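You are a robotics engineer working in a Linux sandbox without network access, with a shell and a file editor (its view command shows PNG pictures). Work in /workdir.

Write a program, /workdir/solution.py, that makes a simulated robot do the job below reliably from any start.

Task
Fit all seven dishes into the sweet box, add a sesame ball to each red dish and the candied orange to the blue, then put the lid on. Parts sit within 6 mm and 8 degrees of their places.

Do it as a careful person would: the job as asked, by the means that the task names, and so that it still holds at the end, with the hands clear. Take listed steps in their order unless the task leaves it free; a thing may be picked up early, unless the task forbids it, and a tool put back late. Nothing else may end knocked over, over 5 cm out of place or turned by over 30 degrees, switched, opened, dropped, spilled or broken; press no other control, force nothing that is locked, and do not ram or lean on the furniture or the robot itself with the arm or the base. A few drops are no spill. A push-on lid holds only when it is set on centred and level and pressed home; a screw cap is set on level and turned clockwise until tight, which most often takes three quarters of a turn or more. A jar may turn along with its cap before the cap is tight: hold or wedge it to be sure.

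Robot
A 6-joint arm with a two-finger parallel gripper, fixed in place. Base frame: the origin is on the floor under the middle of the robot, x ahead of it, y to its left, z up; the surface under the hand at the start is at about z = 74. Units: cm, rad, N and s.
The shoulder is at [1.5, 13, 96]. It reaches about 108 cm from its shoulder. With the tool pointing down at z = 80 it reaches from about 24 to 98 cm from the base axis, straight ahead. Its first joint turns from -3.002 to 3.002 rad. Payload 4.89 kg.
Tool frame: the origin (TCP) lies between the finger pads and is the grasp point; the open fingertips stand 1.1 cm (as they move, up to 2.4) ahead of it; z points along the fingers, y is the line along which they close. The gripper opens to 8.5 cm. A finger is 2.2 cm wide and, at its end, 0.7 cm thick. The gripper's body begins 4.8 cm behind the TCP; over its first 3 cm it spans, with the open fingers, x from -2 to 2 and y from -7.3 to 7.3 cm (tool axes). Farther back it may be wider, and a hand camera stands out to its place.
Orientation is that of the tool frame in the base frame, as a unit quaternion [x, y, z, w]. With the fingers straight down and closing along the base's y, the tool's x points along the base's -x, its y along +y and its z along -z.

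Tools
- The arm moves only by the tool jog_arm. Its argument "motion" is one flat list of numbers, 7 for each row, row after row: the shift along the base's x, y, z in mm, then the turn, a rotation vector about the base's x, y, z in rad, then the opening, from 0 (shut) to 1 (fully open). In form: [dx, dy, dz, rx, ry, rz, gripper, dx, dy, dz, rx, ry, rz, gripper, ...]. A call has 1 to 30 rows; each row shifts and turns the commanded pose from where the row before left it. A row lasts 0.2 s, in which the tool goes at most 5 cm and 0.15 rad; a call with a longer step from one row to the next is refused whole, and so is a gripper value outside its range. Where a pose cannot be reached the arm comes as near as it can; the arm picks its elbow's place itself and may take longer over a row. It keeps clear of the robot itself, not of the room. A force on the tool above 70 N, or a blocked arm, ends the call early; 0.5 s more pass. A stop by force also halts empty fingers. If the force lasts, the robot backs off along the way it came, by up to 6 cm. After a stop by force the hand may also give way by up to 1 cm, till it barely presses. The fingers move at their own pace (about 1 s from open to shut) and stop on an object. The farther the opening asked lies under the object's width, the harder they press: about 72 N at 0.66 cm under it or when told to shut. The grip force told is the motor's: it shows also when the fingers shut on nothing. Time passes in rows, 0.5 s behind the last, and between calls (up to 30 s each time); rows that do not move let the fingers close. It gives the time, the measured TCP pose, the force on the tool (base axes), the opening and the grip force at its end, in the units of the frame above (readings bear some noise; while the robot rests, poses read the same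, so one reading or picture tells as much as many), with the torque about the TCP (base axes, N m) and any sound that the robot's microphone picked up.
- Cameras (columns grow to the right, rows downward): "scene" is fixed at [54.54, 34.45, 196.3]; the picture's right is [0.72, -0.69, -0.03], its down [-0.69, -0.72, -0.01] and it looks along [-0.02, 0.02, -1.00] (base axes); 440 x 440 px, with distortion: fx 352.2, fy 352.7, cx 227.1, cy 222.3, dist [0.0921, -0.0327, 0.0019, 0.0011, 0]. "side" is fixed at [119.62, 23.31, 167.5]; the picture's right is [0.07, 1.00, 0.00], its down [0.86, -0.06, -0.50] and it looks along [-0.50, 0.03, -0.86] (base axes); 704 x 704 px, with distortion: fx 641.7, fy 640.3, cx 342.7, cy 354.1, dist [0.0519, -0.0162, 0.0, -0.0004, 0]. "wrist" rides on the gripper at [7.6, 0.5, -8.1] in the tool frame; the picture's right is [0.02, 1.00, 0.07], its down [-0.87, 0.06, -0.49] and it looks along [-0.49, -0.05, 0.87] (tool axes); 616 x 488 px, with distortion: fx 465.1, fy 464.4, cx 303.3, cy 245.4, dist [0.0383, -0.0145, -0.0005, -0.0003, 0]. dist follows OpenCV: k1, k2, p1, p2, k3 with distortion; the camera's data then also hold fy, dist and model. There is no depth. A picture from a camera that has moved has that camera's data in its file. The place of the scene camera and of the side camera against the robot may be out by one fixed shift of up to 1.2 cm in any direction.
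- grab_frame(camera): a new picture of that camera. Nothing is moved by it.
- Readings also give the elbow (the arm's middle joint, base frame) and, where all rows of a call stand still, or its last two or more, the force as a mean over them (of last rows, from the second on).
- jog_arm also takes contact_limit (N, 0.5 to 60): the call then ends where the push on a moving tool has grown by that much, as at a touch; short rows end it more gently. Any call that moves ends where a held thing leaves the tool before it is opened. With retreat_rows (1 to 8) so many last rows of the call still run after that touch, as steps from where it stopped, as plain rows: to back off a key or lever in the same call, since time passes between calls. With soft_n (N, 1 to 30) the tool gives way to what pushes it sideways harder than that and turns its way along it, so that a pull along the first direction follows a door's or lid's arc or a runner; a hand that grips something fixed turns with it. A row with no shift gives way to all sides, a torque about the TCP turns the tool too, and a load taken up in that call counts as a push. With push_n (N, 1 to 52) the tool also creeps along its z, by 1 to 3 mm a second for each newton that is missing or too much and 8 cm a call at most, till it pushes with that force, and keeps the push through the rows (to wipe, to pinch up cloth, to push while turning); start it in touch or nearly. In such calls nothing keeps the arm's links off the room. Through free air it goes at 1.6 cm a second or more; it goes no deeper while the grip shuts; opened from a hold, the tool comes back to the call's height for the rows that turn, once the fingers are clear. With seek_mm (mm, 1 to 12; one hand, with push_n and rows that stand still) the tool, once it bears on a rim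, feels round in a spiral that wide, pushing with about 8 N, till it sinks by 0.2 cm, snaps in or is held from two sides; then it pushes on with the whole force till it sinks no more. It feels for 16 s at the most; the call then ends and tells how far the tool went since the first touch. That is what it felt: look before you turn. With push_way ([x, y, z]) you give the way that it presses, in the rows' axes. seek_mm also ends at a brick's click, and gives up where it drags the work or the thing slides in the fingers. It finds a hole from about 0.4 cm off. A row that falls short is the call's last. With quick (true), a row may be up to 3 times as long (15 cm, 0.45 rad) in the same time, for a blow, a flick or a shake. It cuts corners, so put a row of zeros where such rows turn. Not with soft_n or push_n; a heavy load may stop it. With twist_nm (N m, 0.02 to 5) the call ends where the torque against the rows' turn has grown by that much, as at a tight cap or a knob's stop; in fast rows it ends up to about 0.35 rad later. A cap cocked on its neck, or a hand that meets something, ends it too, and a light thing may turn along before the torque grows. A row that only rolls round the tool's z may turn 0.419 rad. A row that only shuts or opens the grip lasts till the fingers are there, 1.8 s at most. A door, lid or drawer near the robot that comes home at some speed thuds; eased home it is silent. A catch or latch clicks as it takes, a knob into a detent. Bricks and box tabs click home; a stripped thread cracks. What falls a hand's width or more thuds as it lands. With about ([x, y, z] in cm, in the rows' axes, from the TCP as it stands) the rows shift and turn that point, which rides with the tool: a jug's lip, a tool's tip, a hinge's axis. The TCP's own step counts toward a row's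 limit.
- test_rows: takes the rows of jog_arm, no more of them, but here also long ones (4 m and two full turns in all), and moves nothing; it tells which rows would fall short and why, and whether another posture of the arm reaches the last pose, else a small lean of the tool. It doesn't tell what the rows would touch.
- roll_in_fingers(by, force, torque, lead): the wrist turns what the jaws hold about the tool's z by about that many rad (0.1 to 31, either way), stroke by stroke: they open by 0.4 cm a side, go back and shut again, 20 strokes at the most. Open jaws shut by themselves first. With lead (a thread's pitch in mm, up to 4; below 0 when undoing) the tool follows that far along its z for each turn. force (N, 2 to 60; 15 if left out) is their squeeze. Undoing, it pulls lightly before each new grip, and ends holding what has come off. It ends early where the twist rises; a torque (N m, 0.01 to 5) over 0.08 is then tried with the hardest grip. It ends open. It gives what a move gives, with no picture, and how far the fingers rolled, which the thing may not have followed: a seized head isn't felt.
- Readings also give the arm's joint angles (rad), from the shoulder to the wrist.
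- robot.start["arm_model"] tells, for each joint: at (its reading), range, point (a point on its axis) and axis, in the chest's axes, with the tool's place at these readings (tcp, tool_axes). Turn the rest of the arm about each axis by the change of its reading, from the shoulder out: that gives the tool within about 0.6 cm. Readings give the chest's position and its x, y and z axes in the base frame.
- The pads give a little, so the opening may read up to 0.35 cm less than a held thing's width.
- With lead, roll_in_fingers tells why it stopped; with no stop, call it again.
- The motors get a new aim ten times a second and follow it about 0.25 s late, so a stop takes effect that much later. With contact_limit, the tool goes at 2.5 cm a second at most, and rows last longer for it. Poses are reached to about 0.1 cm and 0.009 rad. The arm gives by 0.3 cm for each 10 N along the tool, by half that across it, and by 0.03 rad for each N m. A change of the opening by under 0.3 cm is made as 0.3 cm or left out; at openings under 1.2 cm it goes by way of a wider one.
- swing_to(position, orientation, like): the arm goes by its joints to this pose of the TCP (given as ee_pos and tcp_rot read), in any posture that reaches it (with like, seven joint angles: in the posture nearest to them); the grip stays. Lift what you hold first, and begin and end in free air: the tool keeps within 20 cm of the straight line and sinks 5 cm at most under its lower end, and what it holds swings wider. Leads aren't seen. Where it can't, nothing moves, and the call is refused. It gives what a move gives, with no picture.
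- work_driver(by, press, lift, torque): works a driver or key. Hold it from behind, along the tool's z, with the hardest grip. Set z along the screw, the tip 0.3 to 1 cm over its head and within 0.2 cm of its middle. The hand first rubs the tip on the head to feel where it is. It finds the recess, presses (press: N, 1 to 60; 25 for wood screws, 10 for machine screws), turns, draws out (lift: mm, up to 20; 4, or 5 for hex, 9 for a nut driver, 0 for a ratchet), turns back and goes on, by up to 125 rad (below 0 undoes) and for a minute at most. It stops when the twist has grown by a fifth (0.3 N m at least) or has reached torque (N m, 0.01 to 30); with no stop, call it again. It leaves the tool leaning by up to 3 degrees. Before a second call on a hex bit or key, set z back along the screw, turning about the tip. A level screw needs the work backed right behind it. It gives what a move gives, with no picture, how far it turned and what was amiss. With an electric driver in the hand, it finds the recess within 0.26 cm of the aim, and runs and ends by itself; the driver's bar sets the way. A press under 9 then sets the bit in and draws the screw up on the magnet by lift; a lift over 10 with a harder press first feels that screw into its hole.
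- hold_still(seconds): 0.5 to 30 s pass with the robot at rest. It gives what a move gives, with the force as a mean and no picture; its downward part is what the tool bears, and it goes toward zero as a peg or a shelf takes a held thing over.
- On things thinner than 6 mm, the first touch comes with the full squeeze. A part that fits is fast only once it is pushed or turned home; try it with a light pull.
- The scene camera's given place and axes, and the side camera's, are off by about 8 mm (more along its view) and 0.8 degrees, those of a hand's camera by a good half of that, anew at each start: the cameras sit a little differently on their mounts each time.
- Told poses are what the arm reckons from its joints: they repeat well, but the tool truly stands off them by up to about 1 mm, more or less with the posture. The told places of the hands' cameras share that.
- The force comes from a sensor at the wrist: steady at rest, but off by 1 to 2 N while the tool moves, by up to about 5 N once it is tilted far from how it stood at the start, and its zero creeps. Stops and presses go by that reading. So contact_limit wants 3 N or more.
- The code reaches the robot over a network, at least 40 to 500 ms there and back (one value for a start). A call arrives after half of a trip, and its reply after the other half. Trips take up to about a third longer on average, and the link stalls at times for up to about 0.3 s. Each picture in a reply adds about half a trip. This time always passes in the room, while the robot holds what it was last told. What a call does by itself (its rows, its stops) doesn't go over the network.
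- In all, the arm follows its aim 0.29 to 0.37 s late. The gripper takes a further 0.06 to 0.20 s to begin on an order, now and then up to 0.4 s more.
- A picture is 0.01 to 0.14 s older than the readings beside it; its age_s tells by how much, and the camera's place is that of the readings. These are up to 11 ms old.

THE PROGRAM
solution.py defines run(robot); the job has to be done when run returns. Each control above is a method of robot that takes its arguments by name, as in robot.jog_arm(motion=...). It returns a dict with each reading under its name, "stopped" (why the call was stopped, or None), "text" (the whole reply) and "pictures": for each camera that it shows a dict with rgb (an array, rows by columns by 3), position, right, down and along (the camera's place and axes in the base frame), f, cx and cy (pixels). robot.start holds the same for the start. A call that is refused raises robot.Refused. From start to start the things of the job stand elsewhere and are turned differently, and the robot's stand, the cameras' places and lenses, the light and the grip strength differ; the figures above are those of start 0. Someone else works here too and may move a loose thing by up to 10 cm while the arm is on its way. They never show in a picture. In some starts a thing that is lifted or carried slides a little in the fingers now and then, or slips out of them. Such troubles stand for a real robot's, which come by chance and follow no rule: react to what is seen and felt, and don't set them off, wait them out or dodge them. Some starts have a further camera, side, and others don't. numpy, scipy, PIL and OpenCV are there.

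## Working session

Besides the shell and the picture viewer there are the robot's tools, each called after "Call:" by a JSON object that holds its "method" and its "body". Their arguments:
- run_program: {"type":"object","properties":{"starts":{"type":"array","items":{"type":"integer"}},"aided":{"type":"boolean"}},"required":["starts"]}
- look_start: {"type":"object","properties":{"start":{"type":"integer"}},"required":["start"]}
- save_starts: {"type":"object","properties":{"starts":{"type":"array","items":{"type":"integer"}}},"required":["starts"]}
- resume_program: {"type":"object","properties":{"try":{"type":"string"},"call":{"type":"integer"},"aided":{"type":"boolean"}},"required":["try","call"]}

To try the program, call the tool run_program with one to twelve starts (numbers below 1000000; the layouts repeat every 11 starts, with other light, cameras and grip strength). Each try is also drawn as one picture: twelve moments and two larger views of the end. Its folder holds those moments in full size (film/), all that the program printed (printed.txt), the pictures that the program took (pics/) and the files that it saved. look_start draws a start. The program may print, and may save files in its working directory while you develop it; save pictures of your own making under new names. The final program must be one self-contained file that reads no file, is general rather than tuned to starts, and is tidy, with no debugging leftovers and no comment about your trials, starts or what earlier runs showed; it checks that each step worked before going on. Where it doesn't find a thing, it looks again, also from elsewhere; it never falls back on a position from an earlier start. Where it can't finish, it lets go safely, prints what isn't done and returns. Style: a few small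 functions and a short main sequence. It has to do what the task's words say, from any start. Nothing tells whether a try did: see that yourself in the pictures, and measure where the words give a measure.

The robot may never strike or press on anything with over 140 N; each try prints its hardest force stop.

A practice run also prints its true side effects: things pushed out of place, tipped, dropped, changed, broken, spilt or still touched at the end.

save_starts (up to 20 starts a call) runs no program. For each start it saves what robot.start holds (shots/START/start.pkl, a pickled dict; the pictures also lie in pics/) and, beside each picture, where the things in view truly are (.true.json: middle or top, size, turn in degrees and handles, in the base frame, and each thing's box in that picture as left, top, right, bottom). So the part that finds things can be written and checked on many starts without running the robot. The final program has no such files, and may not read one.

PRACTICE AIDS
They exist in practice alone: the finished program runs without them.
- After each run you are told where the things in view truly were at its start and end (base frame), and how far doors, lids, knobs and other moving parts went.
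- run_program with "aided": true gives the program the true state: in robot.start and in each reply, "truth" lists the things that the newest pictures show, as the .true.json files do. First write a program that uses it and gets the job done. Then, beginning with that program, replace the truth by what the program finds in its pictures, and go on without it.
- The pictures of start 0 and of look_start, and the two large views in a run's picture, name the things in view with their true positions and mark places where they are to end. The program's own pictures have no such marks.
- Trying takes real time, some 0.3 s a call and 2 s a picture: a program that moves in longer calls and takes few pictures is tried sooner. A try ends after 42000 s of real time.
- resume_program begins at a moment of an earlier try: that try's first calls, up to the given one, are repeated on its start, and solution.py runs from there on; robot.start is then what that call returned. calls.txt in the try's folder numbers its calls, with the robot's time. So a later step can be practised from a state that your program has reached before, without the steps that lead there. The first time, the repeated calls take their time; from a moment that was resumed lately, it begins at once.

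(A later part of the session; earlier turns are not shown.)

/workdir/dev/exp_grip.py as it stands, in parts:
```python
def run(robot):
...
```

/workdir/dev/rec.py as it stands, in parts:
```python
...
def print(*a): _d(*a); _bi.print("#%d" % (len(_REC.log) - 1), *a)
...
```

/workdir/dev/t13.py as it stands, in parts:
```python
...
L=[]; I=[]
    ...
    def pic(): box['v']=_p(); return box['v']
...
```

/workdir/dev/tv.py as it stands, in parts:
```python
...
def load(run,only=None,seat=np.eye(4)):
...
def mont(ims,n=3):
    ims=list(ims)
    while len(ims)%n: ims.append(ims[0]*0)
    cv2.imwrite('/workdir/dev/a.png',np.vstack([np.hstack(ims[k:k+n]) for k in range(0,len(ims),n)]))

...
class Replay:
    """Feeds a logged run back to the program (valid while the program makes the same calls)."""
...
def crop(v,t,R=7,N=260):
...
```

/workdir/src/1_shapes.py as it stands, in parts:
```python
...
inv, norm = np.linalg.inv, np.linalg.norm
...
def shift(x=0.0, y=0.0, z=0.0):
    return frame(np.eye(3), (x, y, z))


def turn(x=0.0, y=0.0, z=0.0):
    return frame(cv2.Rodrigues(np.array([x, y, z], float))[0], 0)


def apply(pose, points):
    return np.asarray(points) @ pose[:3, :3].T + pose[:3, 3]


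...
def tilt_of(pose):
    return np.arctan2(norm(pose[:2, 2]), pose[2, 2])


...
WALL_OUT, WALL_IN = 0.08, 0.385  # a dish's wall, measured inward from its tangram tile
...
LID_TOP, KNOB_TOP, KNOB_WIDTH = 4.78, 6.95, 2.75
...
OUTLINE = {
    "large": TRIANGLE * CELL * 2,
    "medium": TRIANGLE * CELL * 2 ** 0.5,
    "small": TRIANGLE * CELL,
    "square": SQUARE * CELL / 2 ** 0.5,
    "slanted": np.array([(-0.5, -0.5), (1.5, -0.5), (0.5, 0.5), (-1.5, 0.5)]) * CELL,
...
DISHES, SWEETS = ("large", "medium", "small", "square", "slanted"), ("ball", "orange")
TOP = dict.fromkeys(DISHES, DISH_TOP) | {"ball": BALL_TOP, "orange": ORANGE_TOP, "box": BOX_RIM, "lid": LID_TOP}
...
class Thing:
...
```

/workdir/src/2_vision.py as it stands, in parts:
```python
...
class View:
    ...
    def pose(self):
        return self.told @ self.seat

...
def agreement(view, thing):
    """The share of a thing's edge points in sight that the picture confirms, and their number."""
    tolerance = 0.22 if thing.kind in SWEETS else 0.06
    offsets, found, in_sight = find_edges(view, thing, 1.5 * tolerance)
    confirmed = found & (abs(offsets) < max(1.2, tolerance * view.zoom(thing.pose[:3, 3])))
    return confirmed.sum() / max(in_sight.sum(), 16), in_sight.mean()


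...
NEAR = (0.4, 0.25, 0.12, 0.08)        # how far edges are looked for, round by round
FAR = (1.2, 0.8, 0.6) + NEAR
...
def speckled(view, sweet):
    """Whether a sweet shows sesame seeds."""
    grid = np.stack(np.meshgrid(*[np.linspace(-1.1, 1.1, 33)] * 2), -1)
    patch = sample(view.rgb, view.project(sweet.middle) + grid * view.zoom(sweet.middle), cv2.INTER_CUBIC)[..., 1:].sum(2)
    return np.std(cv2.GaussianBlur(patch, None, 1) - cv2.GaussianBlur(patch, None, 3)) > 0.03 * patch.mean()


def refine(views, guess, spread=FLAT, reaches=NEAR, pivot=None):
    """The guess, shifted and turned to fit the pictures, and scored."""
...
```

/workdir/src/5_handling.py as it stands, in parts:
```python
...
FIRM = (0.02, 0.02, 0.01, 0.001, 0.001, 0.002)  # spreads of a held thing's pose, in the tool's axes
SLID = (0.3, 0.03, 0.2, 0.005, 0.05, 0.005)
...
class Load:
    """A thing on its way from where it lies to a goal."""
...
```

```bash
cd /workdir && cat dev/t14.py; sed -e 's/  */ /g' runs/013_start104/debug.txt | grep -v pinch | cut -c1-170
```

```text
from tv import *
L=pickle.load(open('looks.pkl','rb')); R=[]
for l in L:
    if l['kind']=='lid': continue
    v=l['v']; v.rgb=v.rgb.astype(np.float32); h=Thing(l['kind'],l['tool']@inv(l['g']),l['box'].size); v=v.without([h.corners()])
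    D=[t for t in l['packed'].values() if t.kind in DISHES]; vb=v.without(d.corners() for d in D)
    S=[(vb,l['box'])]+[(v,d) for d in D]; a,b=np.transpose([agreement(w,t.at(l['drift']@t.pose)) for w,t in S])
    if b.sum()>.15: R.append((a@b/b.sum(),draw(vb,[l['box'].at(l['drift']@l['box'].pose)],.7)))
R.sort(key=lambda r:r[0]); print([round(r[0],2) for r in R[:6]]); mont([r[1] for r in R[:6]])
#71 table 74.59 size 1.013 11
#77 first red dish at [89.088 35.975 74.59 ] tilt 0.00 to [35.887 55.627 75.32 ]
#80 hover 1.00 [ 0.089 -0.054 0.006]
#84 grip 0.37 43.7 0.31
#88 in hand 1 [0.923 1. 1. ] 0.30 [-0.09 0.011 0.081] [ 0.004 -0.007 -0.005] ERR [-0.15 0.18 -0.05] tilt 0/2
#88 drift [0.11 0.007 0.001] 0.0004 0.72/0.37
#93 in hand 0 [1. 1. 1.] 0.30 [-0.008 -0.001 0.003] [ 0. 0. -0.] ERR [-0.12 0.14 -0.08] tilt 0/2
#93 drift [0.103 0.082 0.002] 0.0006 0.97/0.12
#96 touch [39.76, 55.46, 79.5] 0.37
#97 down -0.03 [0.2, -0.5, 0.8]
#106 placed [0.04 0.128 0.001] -0.004
#112 second red dish at [62.837 61.355 74.59 ] tilt 0.00 to [43.598 54.525 75.32 ]
#115 hover 0.01 [0.025 0.143 0. ]
#117 second red dish: it is no longer where it was
#138 second red dish at [67.272 53.705 74.59 ] tilt 0.00 to [43.598 54.525 75.32 ]
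#142 hover 1.00 [0.088 0.025 0.005]
#146 grip 0.37 43.8 0.31
#149 in hand 1 [0.875 1. 1. ] 0.30 [-0.011 0.004 0.089] [ 0.003 -0.006 -0.006] ERR [ 0.09 0.1 -0.03] tilt 0/2
#149 drift [ 0.013 -0.068 0.001] 0.0004 0.93/0.29
#154 in hand 0 [1. 1. 1.] 0.31 [ 0.003 -0.002 0.007] [ 0.001 0. -0.001] ERR [ 0.08 0.08 -0.07] tilt 0/1
#154 drift [ 0.066 -0.081 0.001] 0.0005 1.00/0.11
#157 touch [43.63, 50.71, 79.47] 0.37
#158 down -0.04 [0.7, -1.0, 1.6]
#167 placed [-0.083 0.079 -0.002] -0.007
#173 inner small dish at [ 4.102 78.894 74.59 ] tilt 0.00 to [40.844 49.016 75.32 ]
#176 hover 1.00 [0.039 0.029 0. ]
#180 grip 0.37 43.0 0.31
#183 in hand 0 [0.96 1. 1. ] 0.43 [ 0.001 0.008 -0.001] [-0. -0. -0.001] ERR [-0.03 0.04 0.06] tilt 0/1
#183 drift [-0. 0.003 -0. ] 0.0002 1.00/0.25
#188 in hand 1 [0.875 0.957 0.957] 0.40 [ 0. -0.009 -0.006] [ 0. 0.023 -0.002] ERR [-0.08 0.06 0.06] tilt 1/1
#188 drift [ 0.022 -0.025 0. ] 0.0003 1.00/0.20
#191 touch [42.06, 47.76, 79.55] 0.37
#192 down 0.11 [0.1, -0.3, 0.9]
#201 placed [-0.054 -0.064 -0.001] 0.004
#207 blue dish at [74.394 14.884 74.59 ] tilt 0.00 to [35.43 48.399 75.32 ]
#210 hover 1.00 [ 0.081 -0.031 0.005]
#214 grip 0.37 43.6 0.31
#218 in hand 0 [1. 1. 1.] 0.53 [0.003 0.017 0.003] [-0. -0. 0.] ERR [0.01 0.05 0.03] tilt 0/1
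#218 drift [0.087 0.034 0. ] 0.0001 1.00/0.34
#223 in hand 0 [1. 1. 1.] 0.53 [ 0.002 -0.02 -0.003] [0. 0. 0.] ERR [-0.05 0.09 0.01] tilt 0/1
#223 drift [0.11 0.083 0. ] 0.0000 0.83/0.24
#226 touch [32.59, 49.17, 79.43] 0.37
#227 down -0.01 [0.4, -0.7, 1.0]
#236 placed [-0.031 -0.056 -0.001] 0.003
#242 slanted dish at [66.287 31.417 74.59 ] tilt 0.00 to [45.303 46.988 75.32 ]
#245 hover 1.00 [ 0.06 -0.009 0.003]
#249 grip 0.37 43.5 0.31
#252 in hand 0 [1. 1. 1.] 0.49 [-0.023 0.036 -0.005] [-0. 0. 0.001] ERR [-0.09 0.13 0.03] tilt 0/1
#252 drift [-0.046 0.061 -0. ] -0.0002 1.00/0.17
#257 in hand 0 [1. 1. 1.] 0.49 [-0.012 -0.015 0.001] [ 0. -0. -0.001] ERR [-0.11 0.1 0.08] tilt 0/1
#257 drift [-0.028 0.037 0. ] -0.0002 1.00/0.12
#260 touch [46.44, 45.2, 79.52] 0.37
#261 down 0.07 [0.1, -0.4, 0.2]
#270 placed [-0.075 -0.049 0. ] 0.000
#276 outer small dish at [11.472 43.886 74.59 ] tilt 0.00 to [30.405 50.508 75.32 ]
#279 hover 1.00 [0.039 0.009 0. ]
#283 grip 0.37 43.0 0.31
#286 in hand 1 [0.76 0.826 0.826] 0.40 [ 0.008 0.004 -0.064] [ 0. 0.02 -0.001] ERR [-0.01 -0.01 0.06] tilt 1/1
#286 drift [ 0.105 -0.006 0. ] -0.0002 0.97/0.16
#291 in hand 3 [0.826 0.833 0.833] 0.41 [ 0.146 0.023 -0.035] [-0. 0.094 0.005] ERR [-0.12 0.21 0.09] tilt 5/2
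#291 drift [ 0.053 -0.064 0. ] -0.0001 0.52/0.13
#293 touch [29.22, 49.24, 79.77] 0.37
#294 down 0.42 [0.0, -0.2, 0.4]
#297 in hand 0 [1. 1. 1.] 0.41 [ 0.002 0.024 -0.001] [ 0. -0. 0.001] ERR [-0.1 0.19 0.14] tilt 0/6
#297 drift [ 0.131 -0.031 0. ] -0.0002 1.00/0.10
#299 touch [29.23, 49.28, 79.75] 0.37
#300 down 0.39 [0.0, 0.0, 0.8]
#303 in hand 0 [1. 1. 1.] 0.41 [0.008 0.008 0.001] [ 0. -0. 0.] ERR [-0.11 0.21 0.16] tilt 0/6
#303 drift [ 0.047 -0.058 0. ] -0.0001 0.50/0.13
#306 touch [29.22, 49.24, 79.78] 0.37
#307 down 0.41 [0.3, 0.1, 0.8]
#309 touch [12.11, 42.29, 79.03] 0.37
#310 down 0.41 [0.2, -0.4, 0.9]
#313 outer small dish: it does not go down into its place
#319 box [39.154 51.234] [1. 0.21 1. 0.25]
#325 outer small dish at [11.562 43.87 74.59 ] tilt 0.00 to [30.369 50.519 75.32 ]
#328 hover 1.00 [0.038 0.012 0. ]
#332 grip 0.37 43.2 0.31
#335 in hand 3 [0.75 0.833 0.833] 0.41 [ 0.141 0.034 -0.091] [0. 0.122 0.005] ERR [-0.16 0.21 0.19] tilt 7/1
#335 drift [ 0.132 -0.032 0. ] -0.0004 1.00/0.16
#340 in hand 0 [1. 1. 0.862] 0.41 [-0.007 0.003 -0.001] [-0. -0. 0.001] ERR [-0.13 0.27 0.1 ] tilt 0/7
#340 drift [ 0.038 -0.14 0.001] -0.0002 0.71/0.14
#342 touch [29.21, 49.25, 79.85] 0.37
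#343 down 0.51 [2.6, 2.1, 0.1]
#346 in hand 0 [1. 1. 1.] 0.41 [0.017 0.022 0.002] [ 0. -0. 0.001] ERR [-0.08 0.27 0.17] tilt 0/7
#346 drift [ 0.16 -0.042 0.001] -0.0003 1.00/0.10
#348 touch [29.21, 49.31, 79.83] 0.37
#349 down 0.45 [0.0, -0.4, 0.5]
#352 in hand 0 [1. 1. 1.] 0.41 [ 0.017 -0.008 0.003] [ 0. -0. 0.] ERR [-0.11 0.25 0.12] tilt 0/7
#352 drift [ 0.065 -0.095 0.001] -0.0001 0.50/0.13
#354 touch [29.18, 49.27, 79.82] 0.37
#355 down 0.49 [1.9, 1.7, 0.8]
#357 touch [12.13, 42.23, 79.1] 0.37
#358 down 0.46 [0.5, 0.0, 0.8]
#361 outer small dish: it does not go down into its place
#373 outer small dish at [11.802 44.209 74.59 ] tilt 0.00 to [30.369 50.519 75.32 ]
#376 hover 1.00 [ 0.055 -0.01 0. ]
#380 grip 0.37 42.8 0.31
#383 in hand 1 [0.75 0.826 0.826] 0.40 [-0.03 -0.001 -0.006] [ 0. 0.015 -0.001] ERR [-0.04 0.02 0.03] tilt 1/1
#383 drift [ 0.12 -0.039 0. ] -0.0003 0.97/0.16
#388 in hand 0 [0.87 0.87 0.87] 0.40 [0.005 0.005 0.001] [ 0. -0. -0.] ERR [-0.05 -0.02 0.11] tilt 0/2
#388 drift [ 0.15 -0.075 0. ] -0.0004 1.00/0.10
#391 touch [29.35, 49.31, 79.56] 0.37
#392 down 0.11 [0.3, 0.0, 0.6]
#401 box [39.161 51.19 ] [1. 0.218 1. 0.25 ]
#401 placed [ 0.074 0.006 -0.001] 0.007
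#407 medium dish at [60.525 23.336 74.59 ] tilt 0.00 to [37.839 41.88 75.32 ]
#410 hover 1.00 [ 0.06 -0.01 0.004]
#414 grip 0.37 43.6 0.31
#417 in hand 1 [0.911 1. 1. ] 0.49 [-0.102 -0. -0.023] [ 0.003 -0.005 -0.006] ERR [-0.05 0.15 0.01] tilt 0/1
#417 drift [0.046 0.116 0. ] -0.0004 0.84/0.22
#422 in hand 0 [1. 1. 1.] 0.49 [-0.017 0. -0.002] [ 0. 0. -0.] ERR [-0.09 0.08 0.03] tilt 0/1
#422 drift [0.084 0.131 0. ] -0.0005 0.97/0.15
#425 touch [39.84, 40.32, 79.45] 0.37
#426 down 0.03 [0.3, 0.0, 0.5]
#435 placed [ 0.042 -0.025 0.001] -0.001
#441 first sesame ball at [49.784 25.234 74.59 ] tilt 0.00 to [35.635 55.808 75.654]
#444 hover 1.00 [0.035 0.038 0.002]
#461 grip 3.77 3.3 3.93
#464 drift [0.03 0.023 0. ] 0.0002 1.00/0.71
#467 drift [0.033 0.028 0. ] 0.0001 0.95/0.71
#478 placed [-0.006 0.064 0.001] 0.000
#484 second sesame ball at [23.496 36.233 74.59 ] tilt 0.00 to [43.859 54.608 75.654]
#487 hover 0.96 [0.053 0.02 0.001]
#504 grip 3.71 1.9 3.93
#507 drift [0.032 0.012 0.001] -0.0002 1.00/0.72
#510 drift [0.052 0.017 0.001] -0.0001 1.00/0.71
#521 box [39.142 51.207] [1. 0.21 1. 0.25]
#521 placed [0.055 0.008 0.002] -0.000
#527 candied orange at [ 8.231 50.375 74.59 ] tilt 0.00 to [35.454 48.364 75.654]
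#530 hover 0.96 [ 0.019 0.04 -0.001]
#542 ['stopped in row 1: the held thing left the tool; the commanded pose is '] [8.22, 50.42, 77.67] 3.71
#545 grip 3.71 2.8 3.78
#548 drift [0.098 0.054 0.001] -0.0000 1.00/0.71
#551 drift [0.111 0.08 0.001] -0.0000 1.00/0.50
#562 placed [ 0.031 -0.013 0.001] -0.000
#568 lid at [27.482 76.01 74.59 ] tilt 0.00 to [39.142 51.207 75.32 ]
#571 hover 0.95 [0.056 0.054 0.026]
#575 grip 2.79 48.2 2.79
#578 in hand 1 [0.804 0.926 0.926] 0.41 [-0.006 0.023 -0.128] [0.002 0.004 0.002] ERR [-0.1 0.04 -0.99] tilt 0/0
#578 drift [ 0. 0. -0.] -0.0000 0.00/0.00
#581 in hand 0 [0.933 0.926 0.926] 0.41 [ 0.009 -0.011 0.011] [-0. 0. -0.001] ERR [-0.03 0.06 -0.95] tilt 0/0
#581 drift [ 0. 0. -0.] -0.0000 0.00/0.00
#584 touch [39.2, 51.28, 83.13] 2.79
#585 down 0.11 [-0.5, 0.4, 0.5]
#594 placed [-0.023 0.042 -0.011] 0.002
#594 The box is packed and closed.
```

```bash
cd /workdir/dev && cat t13.py; cat > t17.py <<'E'
# replays a run and keeps the in-hand looks
from tv import *
import tv
runs=sys.argv[1:]; L=[]
old=Load.look
def look(self):
    b=self.bench; pic=b.picture; keep={}
    def p(): keep['v']=pic(); return keep['v']
    b.picture=p; g0=self.grasp.copy()
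    try: old(self)
    finally:
        del b.picture; v=copy(keep['v']); v.rgb=v.rgb.astype(np.uint8); v.n=len(b.robot.log)-1
        L.append(dict(run=r,v=v,kind=self.thing.kind,tool=self.arm.tool,g0=g0,g=self.grasp.copy(),size=self.thing.size,truth=b.robot.log[-1][2].get('truth'),box=b.box,packed=dict(b.packed),width=self.arm.width))
Load.look=look; tv._d=lambda *a:None
for r in runs:
    try: run(Replay(r))
    except Done: print('done',r)
for l in L: l['packed']={k.name:v for k,v in l['packed'].items()}
pickle.dump(L,open('looks2.pkl','wb')); print(len(L))
E
time python3 t17.py 013_start104 013_start107 013_start105 013_start103 013_start109 013_start102 2>&1 | tail -30
```

```text
# collects every Load.look of the given runs into looks.pkl (view, nominal grasp, bench state)
from tv import *
import tv,io,contextlib,copy as cp
L=[]; I=[]
_l=Load.look
def look(self):
    b=self.bench; _p=b.picture; box={}
    def pic(): box['v']=_p(); return box['v']
    b.picture=pic
    if not hasattr(self,'g0'): self.g0=self.grasp
    try: _l(self)
    finally:
        del b.picture; v=box['v']; v.n=len(tv._REC.log); v=cp.copy(v); v.rgb=v.rgb.astype(np.uint8); v.lens={k:x for k,x in v.lens.items() if k!='rgb'}
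        L.append(dict(run=run_,v=v,kind=self.thing.kind,tool=self.arm.tool,g0=self.g0,g=self.grasp,drift=self.drift,goal=self.goal,box=b.box,packed=dict(b.packed)))
Load.look=look
for run_ in sys.argv[1:]:
    tv._REC=Replay(run_)
    try:
        with contextlib.redirect_stdout(io.StringIO()): run(tv._REC)
    except Done: pass
pickle.dump(L,open('looks.pkl','wb')); print(len(L))
second red dish: it is no longer where it was
outer small dish: it does not go down into its place
outer small dish: it does not go down into its place
The box is packed and closed.
first red dish: it is no longer where it was
outer small dish: it does not go down into its place
outer small dish: it does not go down into its place
The box is packed and closed.
candied orange: the arm was stopped on its way
The box is packed and closed.
second sesame ball: it is not in the fingers
Stopped, as no ball part is to be seen. Not done: second sesame ball, candied orange, lid.
Stopped, as no orange part is to be seen. Not done: candied orange, lid.
inner small dish: it is no longer where it was
first sesame ball: it is not in the fingers
first sesame ball: it is not in the fingers
first sesame ball: it is not in the fingers
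first sesame ball: it is not in the fingers
first sesame ball: it is not in the fingers
first sesame ball: it is not in the fingers
first sesame ball: it is not in the fingers
first sesame ball: it is not in the fingers
Stopped, as the first sesame ball cannot be put in its place. Not done: first sesame ball, second sesame ball, candied orange, lid.
139
real	4m43.250s
user	4m36.233s
sys	0m8.374s
```

```bash
cd /workdir/dev && grep -h "in hand" ../runs/013_*/debug.txt | sed -e 's/  */ /g' | awk '$4!=0' | cut -c1-150; cat > q.py <<'E'
from tv import *
import tv, __main__
L=pickle.load(open('looks2.pkl','rb')); ims=[]
for l in L:
    v=l['v']; v.rgb=v.rgb.astype(np.float32)
    if l['kind']=='small':
        t=Thing(l['kind'],l['tool']@inv(l['g0']),l['size']); t.score=agreement(v,t)[0]
        if t.score<0.85: print(l['run'],v.n,t.score); ims.append(crop(v,t,5.5,400))
mont(ims[:9])
E
python3 q.py
```

```text
#116 in hand 1 [0.575 0.976 0.976] 0.31 [-0.123 0.017 0.153] [ 0.005 -0.008 -0.004] ERR [-0.07 0.15 -0.02] tilt 1/2
#201 in hand 1 [0.889 0.963 0.963] 0.47 [ 0.049 -0.001 -0.049] [-0. 0.016 0.001] ERR [ 0.01 -0.09 0.09] tilt 1/1
#303 in hand 1 [0.84 1. 0.96] 0.43 [-0.008 0.005 -0.089] [0. 0.006 0.001] ERR [-0.01 -0.05 0.15] tilt 0/1
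#337 in hand 1 [0.767 0.953 0.953] 0.48 [-0.224 -0.004 0.104] [ 0.003 -0.011 -0.003] ERR [ 0.14 0.07 -0.02] tilt 1/1
#370 in hand 1 [0.909 1. 1. ] 0.49 [-0.045 0.001 -0.04 ] [ 0.002 -0.017 -0.004] ERR [0.03 0.09 0.07] tilt 1/2
#121 in hand 1 [0.683 1. 1. ] 0.33 [-0.068 -0.019 0.163] [ 0.003 -0.009 -0.007] ERR [ 0.01 0.08 -0.2 ] tilt 0/1
#161 in hand 3 [0.926 0.889 0.889] 0.47 [ 0.15 -0.01 -0.021] [ 0.001 0.078 -0.007] ERR [ 0.1 -0.15 -0.1 ] tilt 4/1
#88 in hand 1 [0.923 1. 1. ] 0.30 [-0.09 0.011 0.081] [ 0.004 -0.007 -0.005] ERR [-0.15 0.18 -0.05] tilt 0/2
#149 in hand 1 [0.875 1. 1. ] 0.30 [-0.011 0.004 0.089] [ 0.003 -0.006 -0.006] ERR [ 0.09 0.1 -0.03] tilt 0/2
#188 in hand 1 [0.875 0.957 0.957] 0.40 [ 0. -0.009 -0.006] [ 0. 0.023 -0.002] ERR [-0.08 0.06 0.06] tilt 1/1
#286 in hand 1 [0.76 0.826 0.826] 0.40 [ 0.008 0.004 -0.064] [ 0. 0.02 -0.001] ERR [-0.01 -0.01 0.06] tilt 1/1
#291 in hand 3 [0.826 0.833 0.833] 0.41 [ 0.146 0.023 -0.035] [-0. 0.094 0.005] ERR [-0.12 0.21 0.09] tilt 5/2
#335 in hand 3 [0.75 0.833 0.833] 0.41 [ 0.141 0.034 -0.091] [0. 0.122 0.005] ERR [-0.16 0.21 0.19] tilt 7/1
#383 in hand 1 [0.75 0.826 0.826] 0.40 [-0.03 -0.001 -0.006] [ 0. 0.015 -0.001] ERR [-0.04 0.02 0.03] tilt 1/1
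#417 in hand 1 [0.911 1. 1. ] 0.49 [-0.102 -0. -0.023] [ 0.003 -0.005 -0.006] ERR [-0.05 0.15 0.01] tilt 0/1
#578 in hand 1 [0.804 0.926 0.926] 0.41 [-0.006 0.023 -0.128] [0.002 0.004 0.002] ERR [-0.1 0.04 -0.99] tilt 0/0
#87 in hand 1 [0.773 1. 1. ] 0.25 [-0.048 0.011 0.096] [-0.002 0.002 0.004] ERR [ 0.18 -0.05 -0.03] tilt 0/1
#116 in hand 1 [0.426 0.84 0.84 ] 0.38 [-0.002 0.01 0.247] [ 0.003 -0.031 -0.002] ERR [ 0.02 0.15 -0.18] tilt 2/1
#121 in hand 1 [0.816 0.98 0.98 ] 0.37 [-0.033 0.019 -0.012] [ 0.002 0.004 -0.003] ERR [ 0.01 0.17 -0.23] tilt 0/2
#150 in hand 1 [0.532 0.98 0.96 ] 0.38 [-0.027 0.009 0.23 ] [ 0.003 -0.023 -0.003] ERR [ 0.15 -0.01 -0.24] tilt 2/1
#155 in hand 1 [0.857 1. 1. ] 0.37 [-0.04 0.014 -0.033] [ 0.002 -0.001 -0.003] ERR [ 0.18 -0.06 -0.18] tilt 0/2
#218 in hand 1 [0.5 1. 1. ] 0.53 [-0.063 0.01 0.176] [-0.001 0.008 0.001] ERR [ 0.09 0.03 -0.14] tilt 0/1
#287 in hand 3 [0.917 0.917 0.917] 0.41 [ 0.046 -0.037 0.13 ] [-0. 0.102 -0.009] ERR [ 0.07 -0.06 -0.01] tilt 6/1
#321 in hand 1 [0.417 0.875 0.86 ] 0.54 [ 0.32 -0.005 -0.068] [ 0.001 -0.007 -0.003] ERR [-0.21 0.02 0.66] tilt 0/2
#326 in hand 2 [0.562 0.604 0.88 ] 0.56 [-0.365 -0.006 0.796] [ 0.005 -0.016 -0.003] ERR [ 0.13 0.05 -0.13] tilt 1/2
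#530 in hand 1 [0.607 0.908 0.908] 0.43 [-0.027 0.025 0.154] [ 0.001 0.001 -0.004] ERR [ 0.04 0.05 -1.17] tilt 0/0
#105 in hand 1 [0.847 0.984 0.984] 0.46 [ 0.025 -0.003 -0.006] [ 0.001 0.02 -0.001] ERR [-0.08 0.13 0.03] tilt 1/1
#165 in hand 1 [0.797 0.969 0.969] 0.49 [0.011 0.003 0.124] [ 0.001 -0.006 -0. ] ERR [-0.04 0. -0.09] tilt 0/1
#200 in hand 3 [0.852 0.852 0.852] 0.47 [ 0.056 -0.003 0.006] [ 0.001 0.064 -0.005] ERR [ 0.05 -0.1 0.02] tilt 4/1
#234 in hand 1 [0.525 1. 1. ] 0.53 [0.074 0.005 0.006] [ 0.002 0.005 -0.003] ERR [-0.01 0.1 0.03] tilt 0/1
#308 in hand 3 [0.92 0.92 0.92] 0.43 [ 0.243 0.006 -0.184] [-0.001 0.078 0.002] ERR [-0.11 0.25 0.26] tilt 5/1
#352 in hand 3 [0.8 0.8 0.8] 0.45 [ 0.208 -0.016 -0.15 ] [-0.001 0.071 0.001] ERR [-0.13 0.19 0.21] tilt 4/1
#400 in hand 1 [0.84 0.92 0.92] 0.43 [ 0.035 -0.014 -0.111] [-0. 0.008 -0.003] ERR [-0.04 0.04 0.11] tilt 1/1
#592 in hand 1 [0.6 0.892 0.892] 0.40 [ 0.074 -0.022 -0.08 ] [0.006 0.002 0. ] ERR [-0.02 -0.01 -1.06] tilt 1/1
#88 in hand 1 [0.762 0.969 0.969] 0.48 [-0.005 -0.008 -0.04 ] [ 0.001 0.015 -0.001] ERR [-0.01 -0.1 0.03] tilt 1/1
#214 in hand 1 [0.855 1. 1. ] 0.46 [ 0.039 0.008 -0.016] [0.002 0.009 0. ] ERR [-0.06 -0.11 0.1 ] tilt 0/1
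#243 in hand 1 [0.735 1. 1. ] 0.26 [-0.058 -0.016 0.186] [ 0.002 -0.001 -0.004] ERR [ 0.15 0.04 -0.03] tilt 0/2
#311 in hand 1 [0.575 1. 1. ] 0.53 [-0.054 0. 0.143] [ 0.002 0.014 -0.002] ERR [ 0.13 0.02 -0.05] tilt 1/2
#379 in hand 1 [0.8 0.84 0.84] 0.43 [ 0.038 -0.004 -0.068] [-0. 0.014 0.001] ERR [ 0.14 -0.03 0.14] tilt 1/1
#419 in hand 1 [0.902 0.98 0.98 ] 0.57 [ 0.013 -0.001 0.056] [0. 0.002 0.001] ERR [ 0.09 0.04 -0.01] tilt 0/1
013_start104 188 0.76
013_start104 286 0.68
013_start104 291 0.8260869565217391
013_start104 335 0.32
013_start104 346 0.7916666666666666
013_start104 383 0.64
013_start107 303 0.52
013_start107 352 0.8
013_start107 400 0.8
013_start105 189 0.8148148148148148
013_start105 287 0.7916666666666666
013_start103 156 0.25925925925925924
013_start103 161 0.8461538461538461
013_start103 264 0.8076923076923077
013_start109 282 0.84
013_start109 379 0.8
013_start109 384 0.76
013_start102 303 0.4
```

View /workdir/dev/a.png

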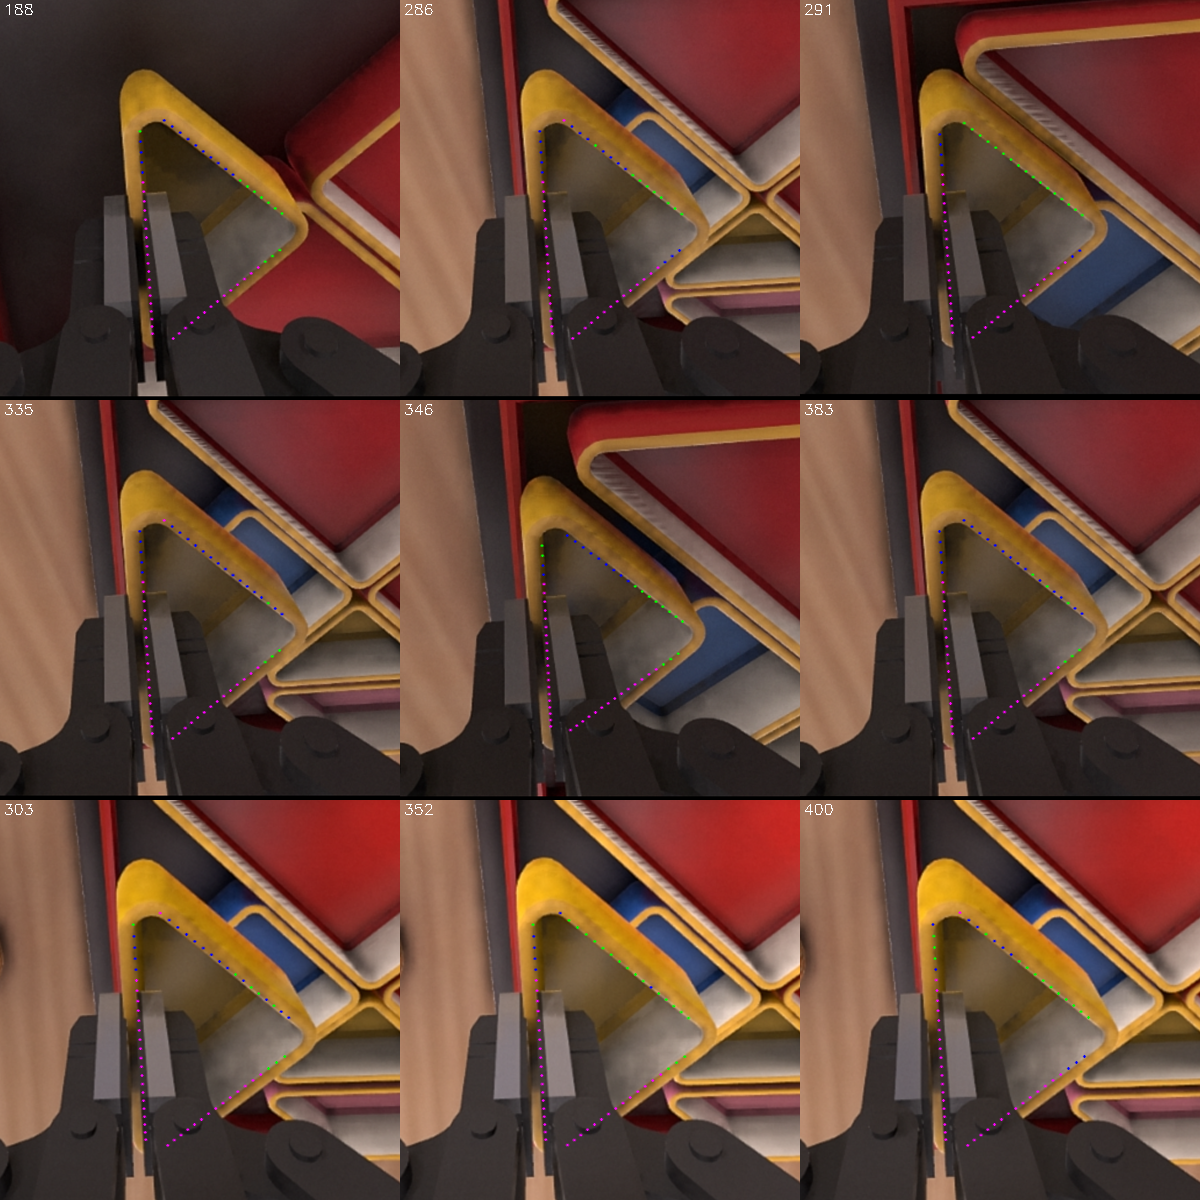

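```bash
cd /workdir/dev && cat > t18.py <<'E'
from tv import *
L=pickle.load(open('looks2.pkl','rb'))
def err(t,truth):
    T=[x for x in truth or [] if t.kind in x['name']]
    if not T: return np.full(3,np.nan)
    c=t.middle
    if len(OUTLINE[t.kind])==3: c=apply(t.pose,(0,T[0]["size"][1]/2+(WALL_OUT+OUTLINE[t.kind][0,1])*t.size,TOP[t.kind]/2*t.size))
    if t.kind=='lid': c=apply(t.pose,(0,0,KNOB_TOP/2*t.size))
    x=min(T,key=lambda x:norm(c-x['centre'])); return c-x['centre']
first=[]
for a,l in zip([None]+L,L):
    l['v'].rgb=l['v'].rgb.astype(np.float32)
    if l['kind'] not in SWEETS and (a is None or abs(l['v'].n-a['v'].n)>12): first.append(l)
def fit(l,spreads,d=np.eye(4)):
    v=l['v']; t=Thing(l['kind'],l['tool']@d@inv(l['g0']),l['size']); pinch=l['tool']@shift(z=1.8)
    fits=[refine([v],t,s,r,pinch) for s,r in spreads]
    return next(f for f in fits if f.score>=max(f.score for f in fits)-0.07) if fits else t
A=(0.06,0.03,0.3,0.005,0.015,0.005); B=(0.1,0.03,0.3,0.01,0.02,0.005); C=(0.04,0.03,0.3,0.02,0.01,0.005)
V=dict(nom=[],old=[(FIRM,NEAR),(SLID,NEAR),(SLID,FAR)],A=[(A,NEAR),(A,FAR)],FA=[(FIRM,NEAR),(A,NEAR),(A,FAR)],B=[(B,NEAR),(B,FAR)],C=[(C,NEAR),(C,FAR)])
for d in (np.eye(4),shift(z=-.5),shift(z=-1),shift(x=.4),shift(z=1.8)@turn(y=.12)@shift(z=-2.1)):
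  print(d[:3,3])
  for n,s in V.items():
    F=[fit(l,s,d) for l in first]; E=np.array([err(f,l['truth']) for f,l in zip(F,first)]); h=norm(E[:,:2],axis=1); sc=np.array([f.score for f in F])
    print('  %4s'%n,len(F),'xy rms %.3f max %.2f  z mean %.2f sd %.2f max %.2f tilt max %.3f'%(np.sqrt(np.nanmean(h**2)),np.nanmax(h),np.nanmean(E[:,2]),np.nanstd(E[:,2]),np.nanmax(abs(E[:,2])),max(tilt_of(f.pose) for f in F)),np.sort(sc)[:5])
E
python3 t18.py
```

```text
[0. 0. 0.]
   nom 54 xy rms 0.096 max 0.18  z mean 0.05 sd 0.09 max 0.60 tilt max 0.012 [0. 0. 0. 0. 0.]
   old 54 xy rms 0.106 max 0.23  z mean 0.02 sd 0.12 max 0.66 tilt max 0.034 [0.76  0.8   0.8   0.826 0.833]
     A 54 xy rms 0.095 max 0.20  z mean 0.03 sd 0.09 max 0.23 tilt max 0.024 [0.792 0.8   0.826 0.826 0.84 ]
    FA 54 xy rms 0.095 max 0.20  z mean 0.01 sd 0.08 max 0.21 tilt max 0.024 [0.75  0.76  0.8   0.8   0.826]
     B 54 xy rms 0.093 max 0.19  z mean 0.03 sd 0.08 max 0.16 tilt max 0.026 [0.8   0.8   0.826 0.84  0.846]
     C 54 xy rms 0.088 max 0.19  z mean 0.05 sd 0.08 max 0.29 tilt max 0.036 [0.792 0.8   0.826 0.826 0.84 ]
[ 0.   0.  -0.5]
   nom 54 xy rms 0.124 max 0.37  z mean 0.55 sd 0.09 max 1.10 tilt max 0.012 [0. 0. 0. 0. 0.]
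   old 54 xy rms 0.174 max 0.42  z mean 0.35 sd 0.23 max 0.69 tilt max 0.063 [0.682 0.714 0.73  0.739 0.757]
     A 54 xy rms 0.110 max 0.29  z mean 0.15 sd 0.18 max 0.59 tilt max 0.024 [0.667 0.68  0.68  0.683 0.708]
    FA 54 xy rms 0.128 max 0.30  z mean 0.24 sd 0.24 max 0.59 tilt max 0.024 [0.625 0.667 0.696 0.714 0.757]
     B 54 xy rms 0.116 max 0.31  z mean 0.19 sd 0.19 max 0.58 tilt max 0.026 [0.66  0.667 0.683 0.708 0.72 ]
     C 54 xy rms 0.104 max 0.28  z mean 0.15 sd 0.16 max 0.57 tilt max 0.040 [0.683 0.708 0.708 0.732 0.739]
[ 0.  0. -1.]
   nom 54 xy rms 0.171 max 0.58  z mean 1.04 sd 0.09 max 1.60 tilt max 0.012 [0. 0. 0. 0. 0.]
   old 54 xy rms 0.323 max 0.90  z mean 0.74 sd 0.38 max 1.37 tilt max 0.072 [0.427 0.487 0.488 0.514 0.636]
     A 54 xy rms 0.137 max 0.49  z mean 0.32 sd 0.28 max 1.10 tilt max 0.024 [0.525 0.575 0.68  0.684 0.689]
    FA 54 xy rms 0.150 max 0.56  z mean 0.36 sd 0.34 max 1.08 tilt max 0.024 [0.525 0.575 0.68  0.682 0.684]
     B 54 xy rms 0.172 max 0.54  z mean 0.45 sd 0.28 max 1.11 tilt max 0.096 [0.443 0.5   0.525 0.575 0.629]
     C 54 xy rms 0.127 max 0.45  z mean 0.26 sd 0.27 max 1.10 tilt max 0.043 [0.543 0.6   0.625 0.667 0.667]
[0.4 0.  0. ]
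   nom 54 xy rms 0.399 max 0.51  z mean 0.03 sd 0.10 max 0.60 tilt max 0.012 [0. 0. 0. 0. 0.]
   old 54 xy rms 0.168 max 0.46  z mean 0.06 sd 0.15 max 0.67 tilt max 0.035 [0.524 0.556 0.556 0.8   0.826]
     A 54 xy rms 0.328 max 0.69  z mean 0.36 sd 0.39 max 1.04 tilt max 0.062 [0.5   0.524 0.537 0.548 0.548]
    FA 54 xy rms 0.328 max 0.69  z mean 0.36 sd 0.39 max 1.04 tilt max 0.062 [0.5   0.524 0.537 0.548 0.556]
     B 54 xy rms 0.278 max 0.61  z mean 0.22 sd 0.25 max 0.70 tilt max 0.045 [0.524 0.537 0.548 0.548 0.556]
     C 54 xy rms 0.370 max 0.73  z mean 0.42 sd 0.51 max 1.38 tilt max 0.065 [0.5   0.523 0.524 0.537 0.548]
[-0.251  0.    -0.285]
   nom 54 xy rms 0.155 max 0.40  z mean 0.36 sd 0.13 max 1.01 tilt max 0.130 [0. 0. 0. 0. 0.]
   old 54 xy rms 0.227 max 0.52  z mean 0.19 sd 0.15 max 0.61 tilt max 0.136 [0.64  0.708 0.756 0.756 0.789]
     A 54 xy rms 0.178 max 0.35  z mean -0.10 sd 0.24 max 0.55 tilt max 0.119 [0.444 0.5   0.5   0.511 0.512]
    FA 54 xy rms 0.178 max 0.35  z mean -0.10 sd 0.24 max 0.55 tilt max 0.123 [0.444 0.5   0.5   0.511 0.512]
     B 54 xy rms 0.228 max 0.48  z mean 0.06 sd 0.15 max 0.51 tilt max 0.119 [0.591 0.619 0.65  0.65  0.651]
     C 54 xy rms 0.166 max 0.48  z mean -0.22 sd 0.33 max 0.78 tilt max 0.125 [0.422 0.444 0.452 0.463 0.479]
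```

```bash
cd /workdir/dev && cat > q.py <<'E'
exec(open('t18.py').read().split('A=(0.06')[0])
for B in [(0.1,0.03,0.3,0.01,0.02,0.005),(0.1,0.03,0.3,0.02,0.02,0.005)]:
 for d in (np.eye(4),shift(z=-.3),shift(z=-.5),shift(z=-1),shift(x=.3),shift(x=-.3)):
  F=[fit(l,[(B,NEAR)],d) for l in first]; D=np.array([norm(apply(f.pose@l['g0']@inv(d),(0,0,1.8))-apply(l['tool'],(0,0,1.8))) for f,l in zip(F,first)]); sc=np.array([f.score for f in F])
  h=np.array([norm(err(f,l['truth'])[:2]) for f,l in zip(F,first)]); ok=(sc>.7)&(D<.33)
  print(d[:3,3],np.sort(D)[[0,5,27,-5,-3,-2,-1]],ok.sum(),np.sort(h[ok])[-3:])
ims=[]
for l in L:
    if l['kind'] in SWEETS:
        v=l['v']; t=Thing(l['kind'],l['tool']@inv(l['g0']),l['size']); print(l['run'],v.n,l['kind'],np.array(agreement(v,t)),err(t,l['truth']),speckled(v,t),end=' | '); ims.append(crop(v,t,5,300))
mont(ims[::2][:16],4)
E
python3 q.py
```

```text
[0. 0. 0.] [0.008 0.026 0.077 0.16  0.186 0.2   0.233] 53 [0.141 0.167 0.191]
[ 0.   0.  -0.3] [0.004 0.053 0.219 0.341 0.395 0.44  0.455] 42 [0.16  0.177 0.185]
[ 0.   0.  -0.5] [0.003 0.073 0.303 0.508 0.524 0.527 0.655] 21 [0.18  0.234 0.31 ]
[ 0.  0. -1.] [0.005 0.039 0.24  0.793 0.872 0.92  0.996] 9 [0.241 0.352 0.541]
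[0.3 0.  0. ] [0.019 0.069 0.253 0.451 0.512 0.525 0.624] 29 [0.218 0.226 0.335]
[-0.3  0.   0. ] [0.006 0.038 0.27  0.399 0.42  0.432 0.447] 33 [0.209 0.219 0.35 ]
[0. 0. 0.] [0.006 0.034 0.07  0.162 0.173 0.198 0.208] 53 [0.139 0.147 0.172]
[ 0.   0.  -0.3] [0.002 0.057 0.203 0.313 0.336 0.429 0.455] 47 [0.158 0.177 0.182]
[ 0.   0.  -0.5] [0.002 0.07  0.326 0.481 0.514 0.524 0.654] 23 [0.179 0.232 0.312]
[ 0.  0. -1.] [0.002 0.035 0.214 0.777 0.872 0.921 0.996] 9 [0.24  0.351 0.544]
[0.3 0.  0. ] [0.018 0.068 0.262 0.439 0.49  0.504 0.515] 30 [0.221 0.229 0.335]
[-0.3  0.   0. ] [0.006 0.035 0.26  0.386 0.415 0.416 0.431] 33 [0.198 0.222 0.347]
013_start104 464 ball [1.    0.708] [-0.129  0.066  0.033] True | 013_start104 467 ball [0.941 0.708] [-0.19   0.097  0.003] True | 013_start104 507 ball [0.735 0.708] [-0.004  0.012  0.043] True | 013_start104 510 ball [0.706 0.708] [-0.02   0.027  0.053] True | 013_start104 548 orange [0.853 0.708] [-0.081  0.044  0.1  ] False | 013_start104 551 orange [0.941 0.708] [-0.015  0.029  0.1  ] False | 013_start107 479 ball [0.743 0.729] [ 0.05  -0.056 -0.041] True | 013_start107 482 ball [0.943 0.729] [ 0.025 -0.016  0.039] True | 013_start107 522 ball [0.714 0.729] [ 0.004  0.026 -0.011] True | 013_start107 525 ball [0.657 0.729] [ 0.023  0.003 -0.001] True | 013_start107 562 orange [0.529 0.708] [ 0.047 -0.067 -0.08 ] False | 013_start107 565 orange [0.618 0.708] [ 0.035 -0.009 -0.13 ] False | 013_start105 372 ball [0.909 0.688] [ 0.008 -0.004 -0.029] True | 013_start105 375 ball [0.812 0.667] [ 0.054 -0.038 -0.029] True | 013_start105 418 ball [0.531 0.667] [ 0.037 -0.015  0.061] True | 013_start105 421 ball [0.5   0.667] [ 0.067  0.005 -0.009] True | 013_start105 500 orange [0.882 0.708] [ 0.116  0.02  -0.   ] True | 013_start105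 503 orange [1.    0.688] [ 0.106  0.01  -0.01 ] True | 013_start103 337 ball [0.943 0.729] [ 0.011  0.015 -0.114] True | 013_start103 340 ball [0.829 0.729] [ 0.001  0.035 -0.084] True | 013_start103 393 ball [0.484 0.646] [ 0.015  0.073 -0.144] True | 013_start103 396 ball [0.484 0.646] [ 0.055 -0.036 -0.114] True | 013_start109 461 ball [0.868 0.792] [ 0.076 -0.008 -0.047] True | 013_start109 464 ball [0.868 0.792] [ 0.106 -0.028 -0.027] True | 013_start109 506 ball [0.806 0.75 ] [ 0.061 -0.052 -0.002] True | 013_start109 509 ball [0.75 0.75] [ 0.071 -0.002 -0.052] True | 013_start109 558 orange [0.688 0.667] [0.13  0.002 0.086] False | 013_start109 561 orange [0.844 0.667] [ 0.075 -0.033  0.066] False | 
```

View /workdir/dev/a.png

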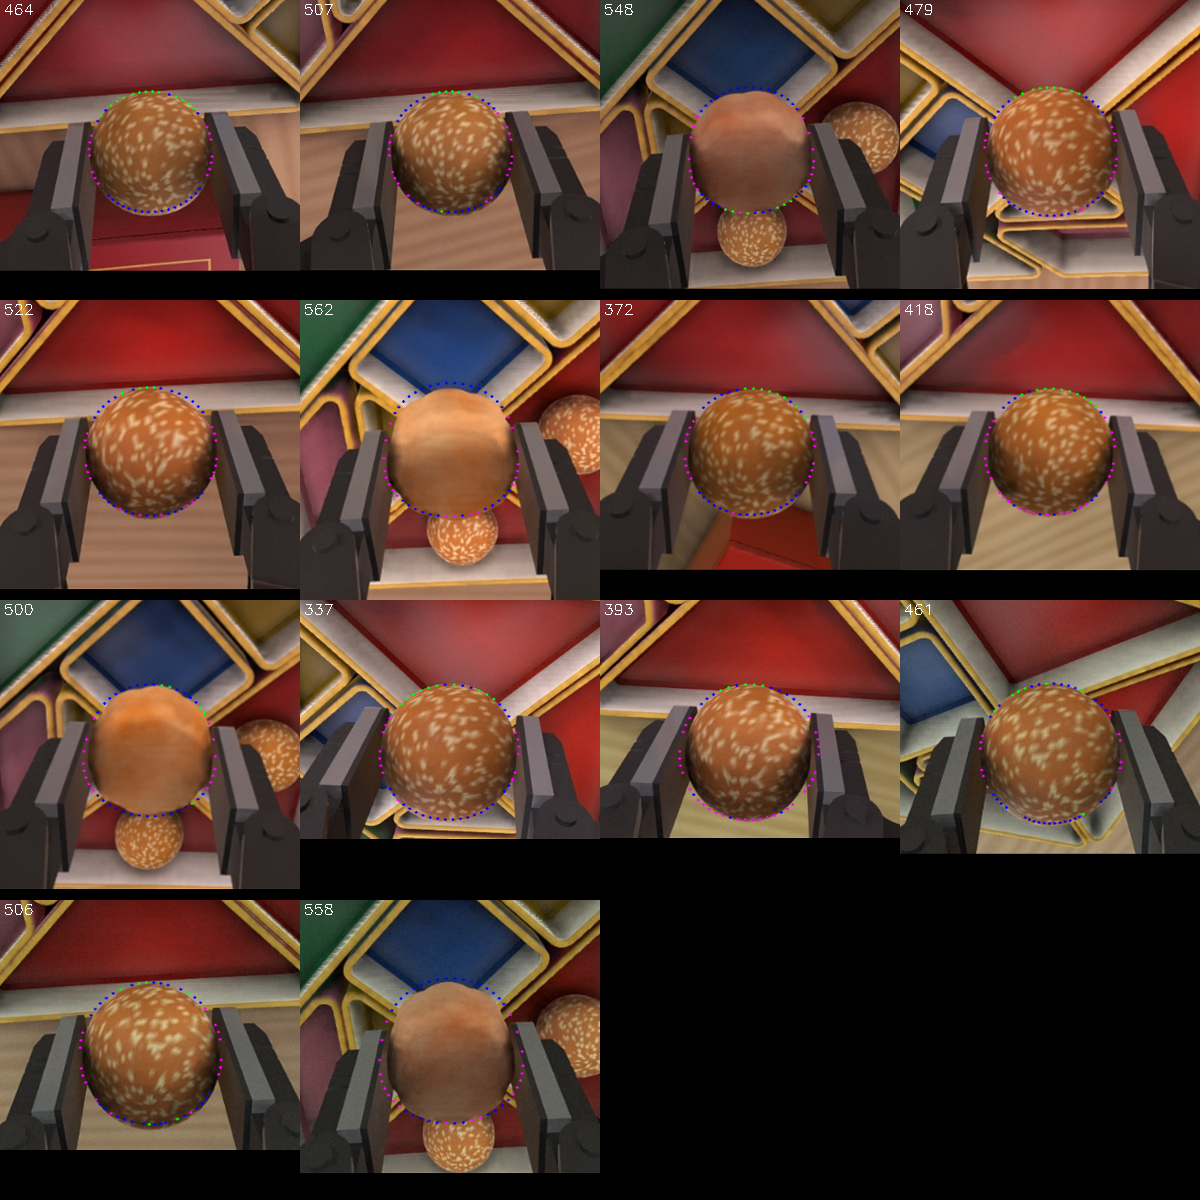

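```bash
cd /workdir/dev && cat ../runs/013_start109/printed.txt | head -20; sed -e 's/  */ /g' ../runs/013_start109/debug.txt | grep -v -E "pinch|drift|in hand|touch" | cut -c1-140 | tail -32; cat > q.py <<'E'
import pickle,glob,collections
C=collections.Counter(); D=collections.Counter()
for f in glob.glob('../runs/01[3-6]_*/log.pkl'):
    log=pickle.load(open(f,'rb'))
    for n,k,x in log:
        if n=='hold_still' and x['gripper_width']>4.6: (C if x['gripper_width']<8 else D)[x['gripper_force']]+=1
print(sorted(C.items()),sorted(D.items()))
E
python3 q.py
```

```text
#496    ['stopped in row 1: the held thing left the tool; the commanded pose is '] [12.64, 73.02, 77.58] 4.43
#695 Stopped, as no orange part is to be seen. Not done: candied orange, lid.
#308 grip 0.4 61.3 0.34
#320 down 0.02 [-0.3, 0.9, 0.8]
#329 placed [ 0.025 -0.006 -0.001] -0.010
#335 slanted dish at [81.25 37.516 74.446] tilt 0.00 to [63.162 47.218 75.257]
#338 hover 1.00 [ 0.027 -0.01 0.003]
#342 grip 0.4 61.3 0.34
#354 down 0.15 [-0.2, 0.5, -0.1]
#363 placed [-0.066 0.04 -0.003] -0.005
#369 outer small dish at [67.678 19.423 74.446] tilt 0.00 to [46.259 49.253 75.257]
#372 hover 1.00 [0.043 0.007 0.001]
#376 grip 0.4 61.6 0.34
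#388 down 0.15 [-0.3, 0.8, 0.2]
#397 placed [-0.144 -0.076 0. ] -0.001
#403 medium dish at [41.111 36.537 74.446] tilt 0.00 to [55.569 40.68 75.257]
#406 hover 1.00 [0.011 0.066 0.003]
#410 grip 0.4 62.1 0.34
#423 down 0.04 [-0.5, 0.2, 0.0]
#432 placed [ 0.045 0.021 -0.005] -0.006
#438 first sesame ball at [21.721 89.501 74.446] tilt 0.15 to [51.398 55.937 75.629]
#441 hover 0.96 [0.077 0.029 0.003]
#458 grip 4.16 3.0 4.37
#475 placed [ 0.04 -0.101 0.003] 0.000
#481 second sesame ball at [12.6 72.996 74.446] tilt 0.00 to [60.61 55.484 75.629]
#484 hover 0.96 [ 0.048 -0.006 0.001]
#496 ['stopped in row 1: the held thing left the tool; the commanded pose is '] [12.64, 73.02, 77.58] 4.43
#502 grip 4.2 2.5 4.37
#520 box [55.867 51.127] [1. 0.214 1. 0.206]
#520 placed [ 0.032 -0.014 0.001] -0.000
#526 candied orange at [33.19 51.75 74.446] tilt 0.00 to [52.077 47.558 75.629]
#529 hover 1.00 [ 0.032 0.009 -0.007]
#555 grip 3.76 3.4 4.20
#695 Stopped, as no orange part is to be seen. Not done: candied orange, lid.
[(0.0, 41), (0.1, 50), (0.2, 6)] [(0.0, 259), (0.1, 285), (0.2, 29), (0.3, 1)]
```

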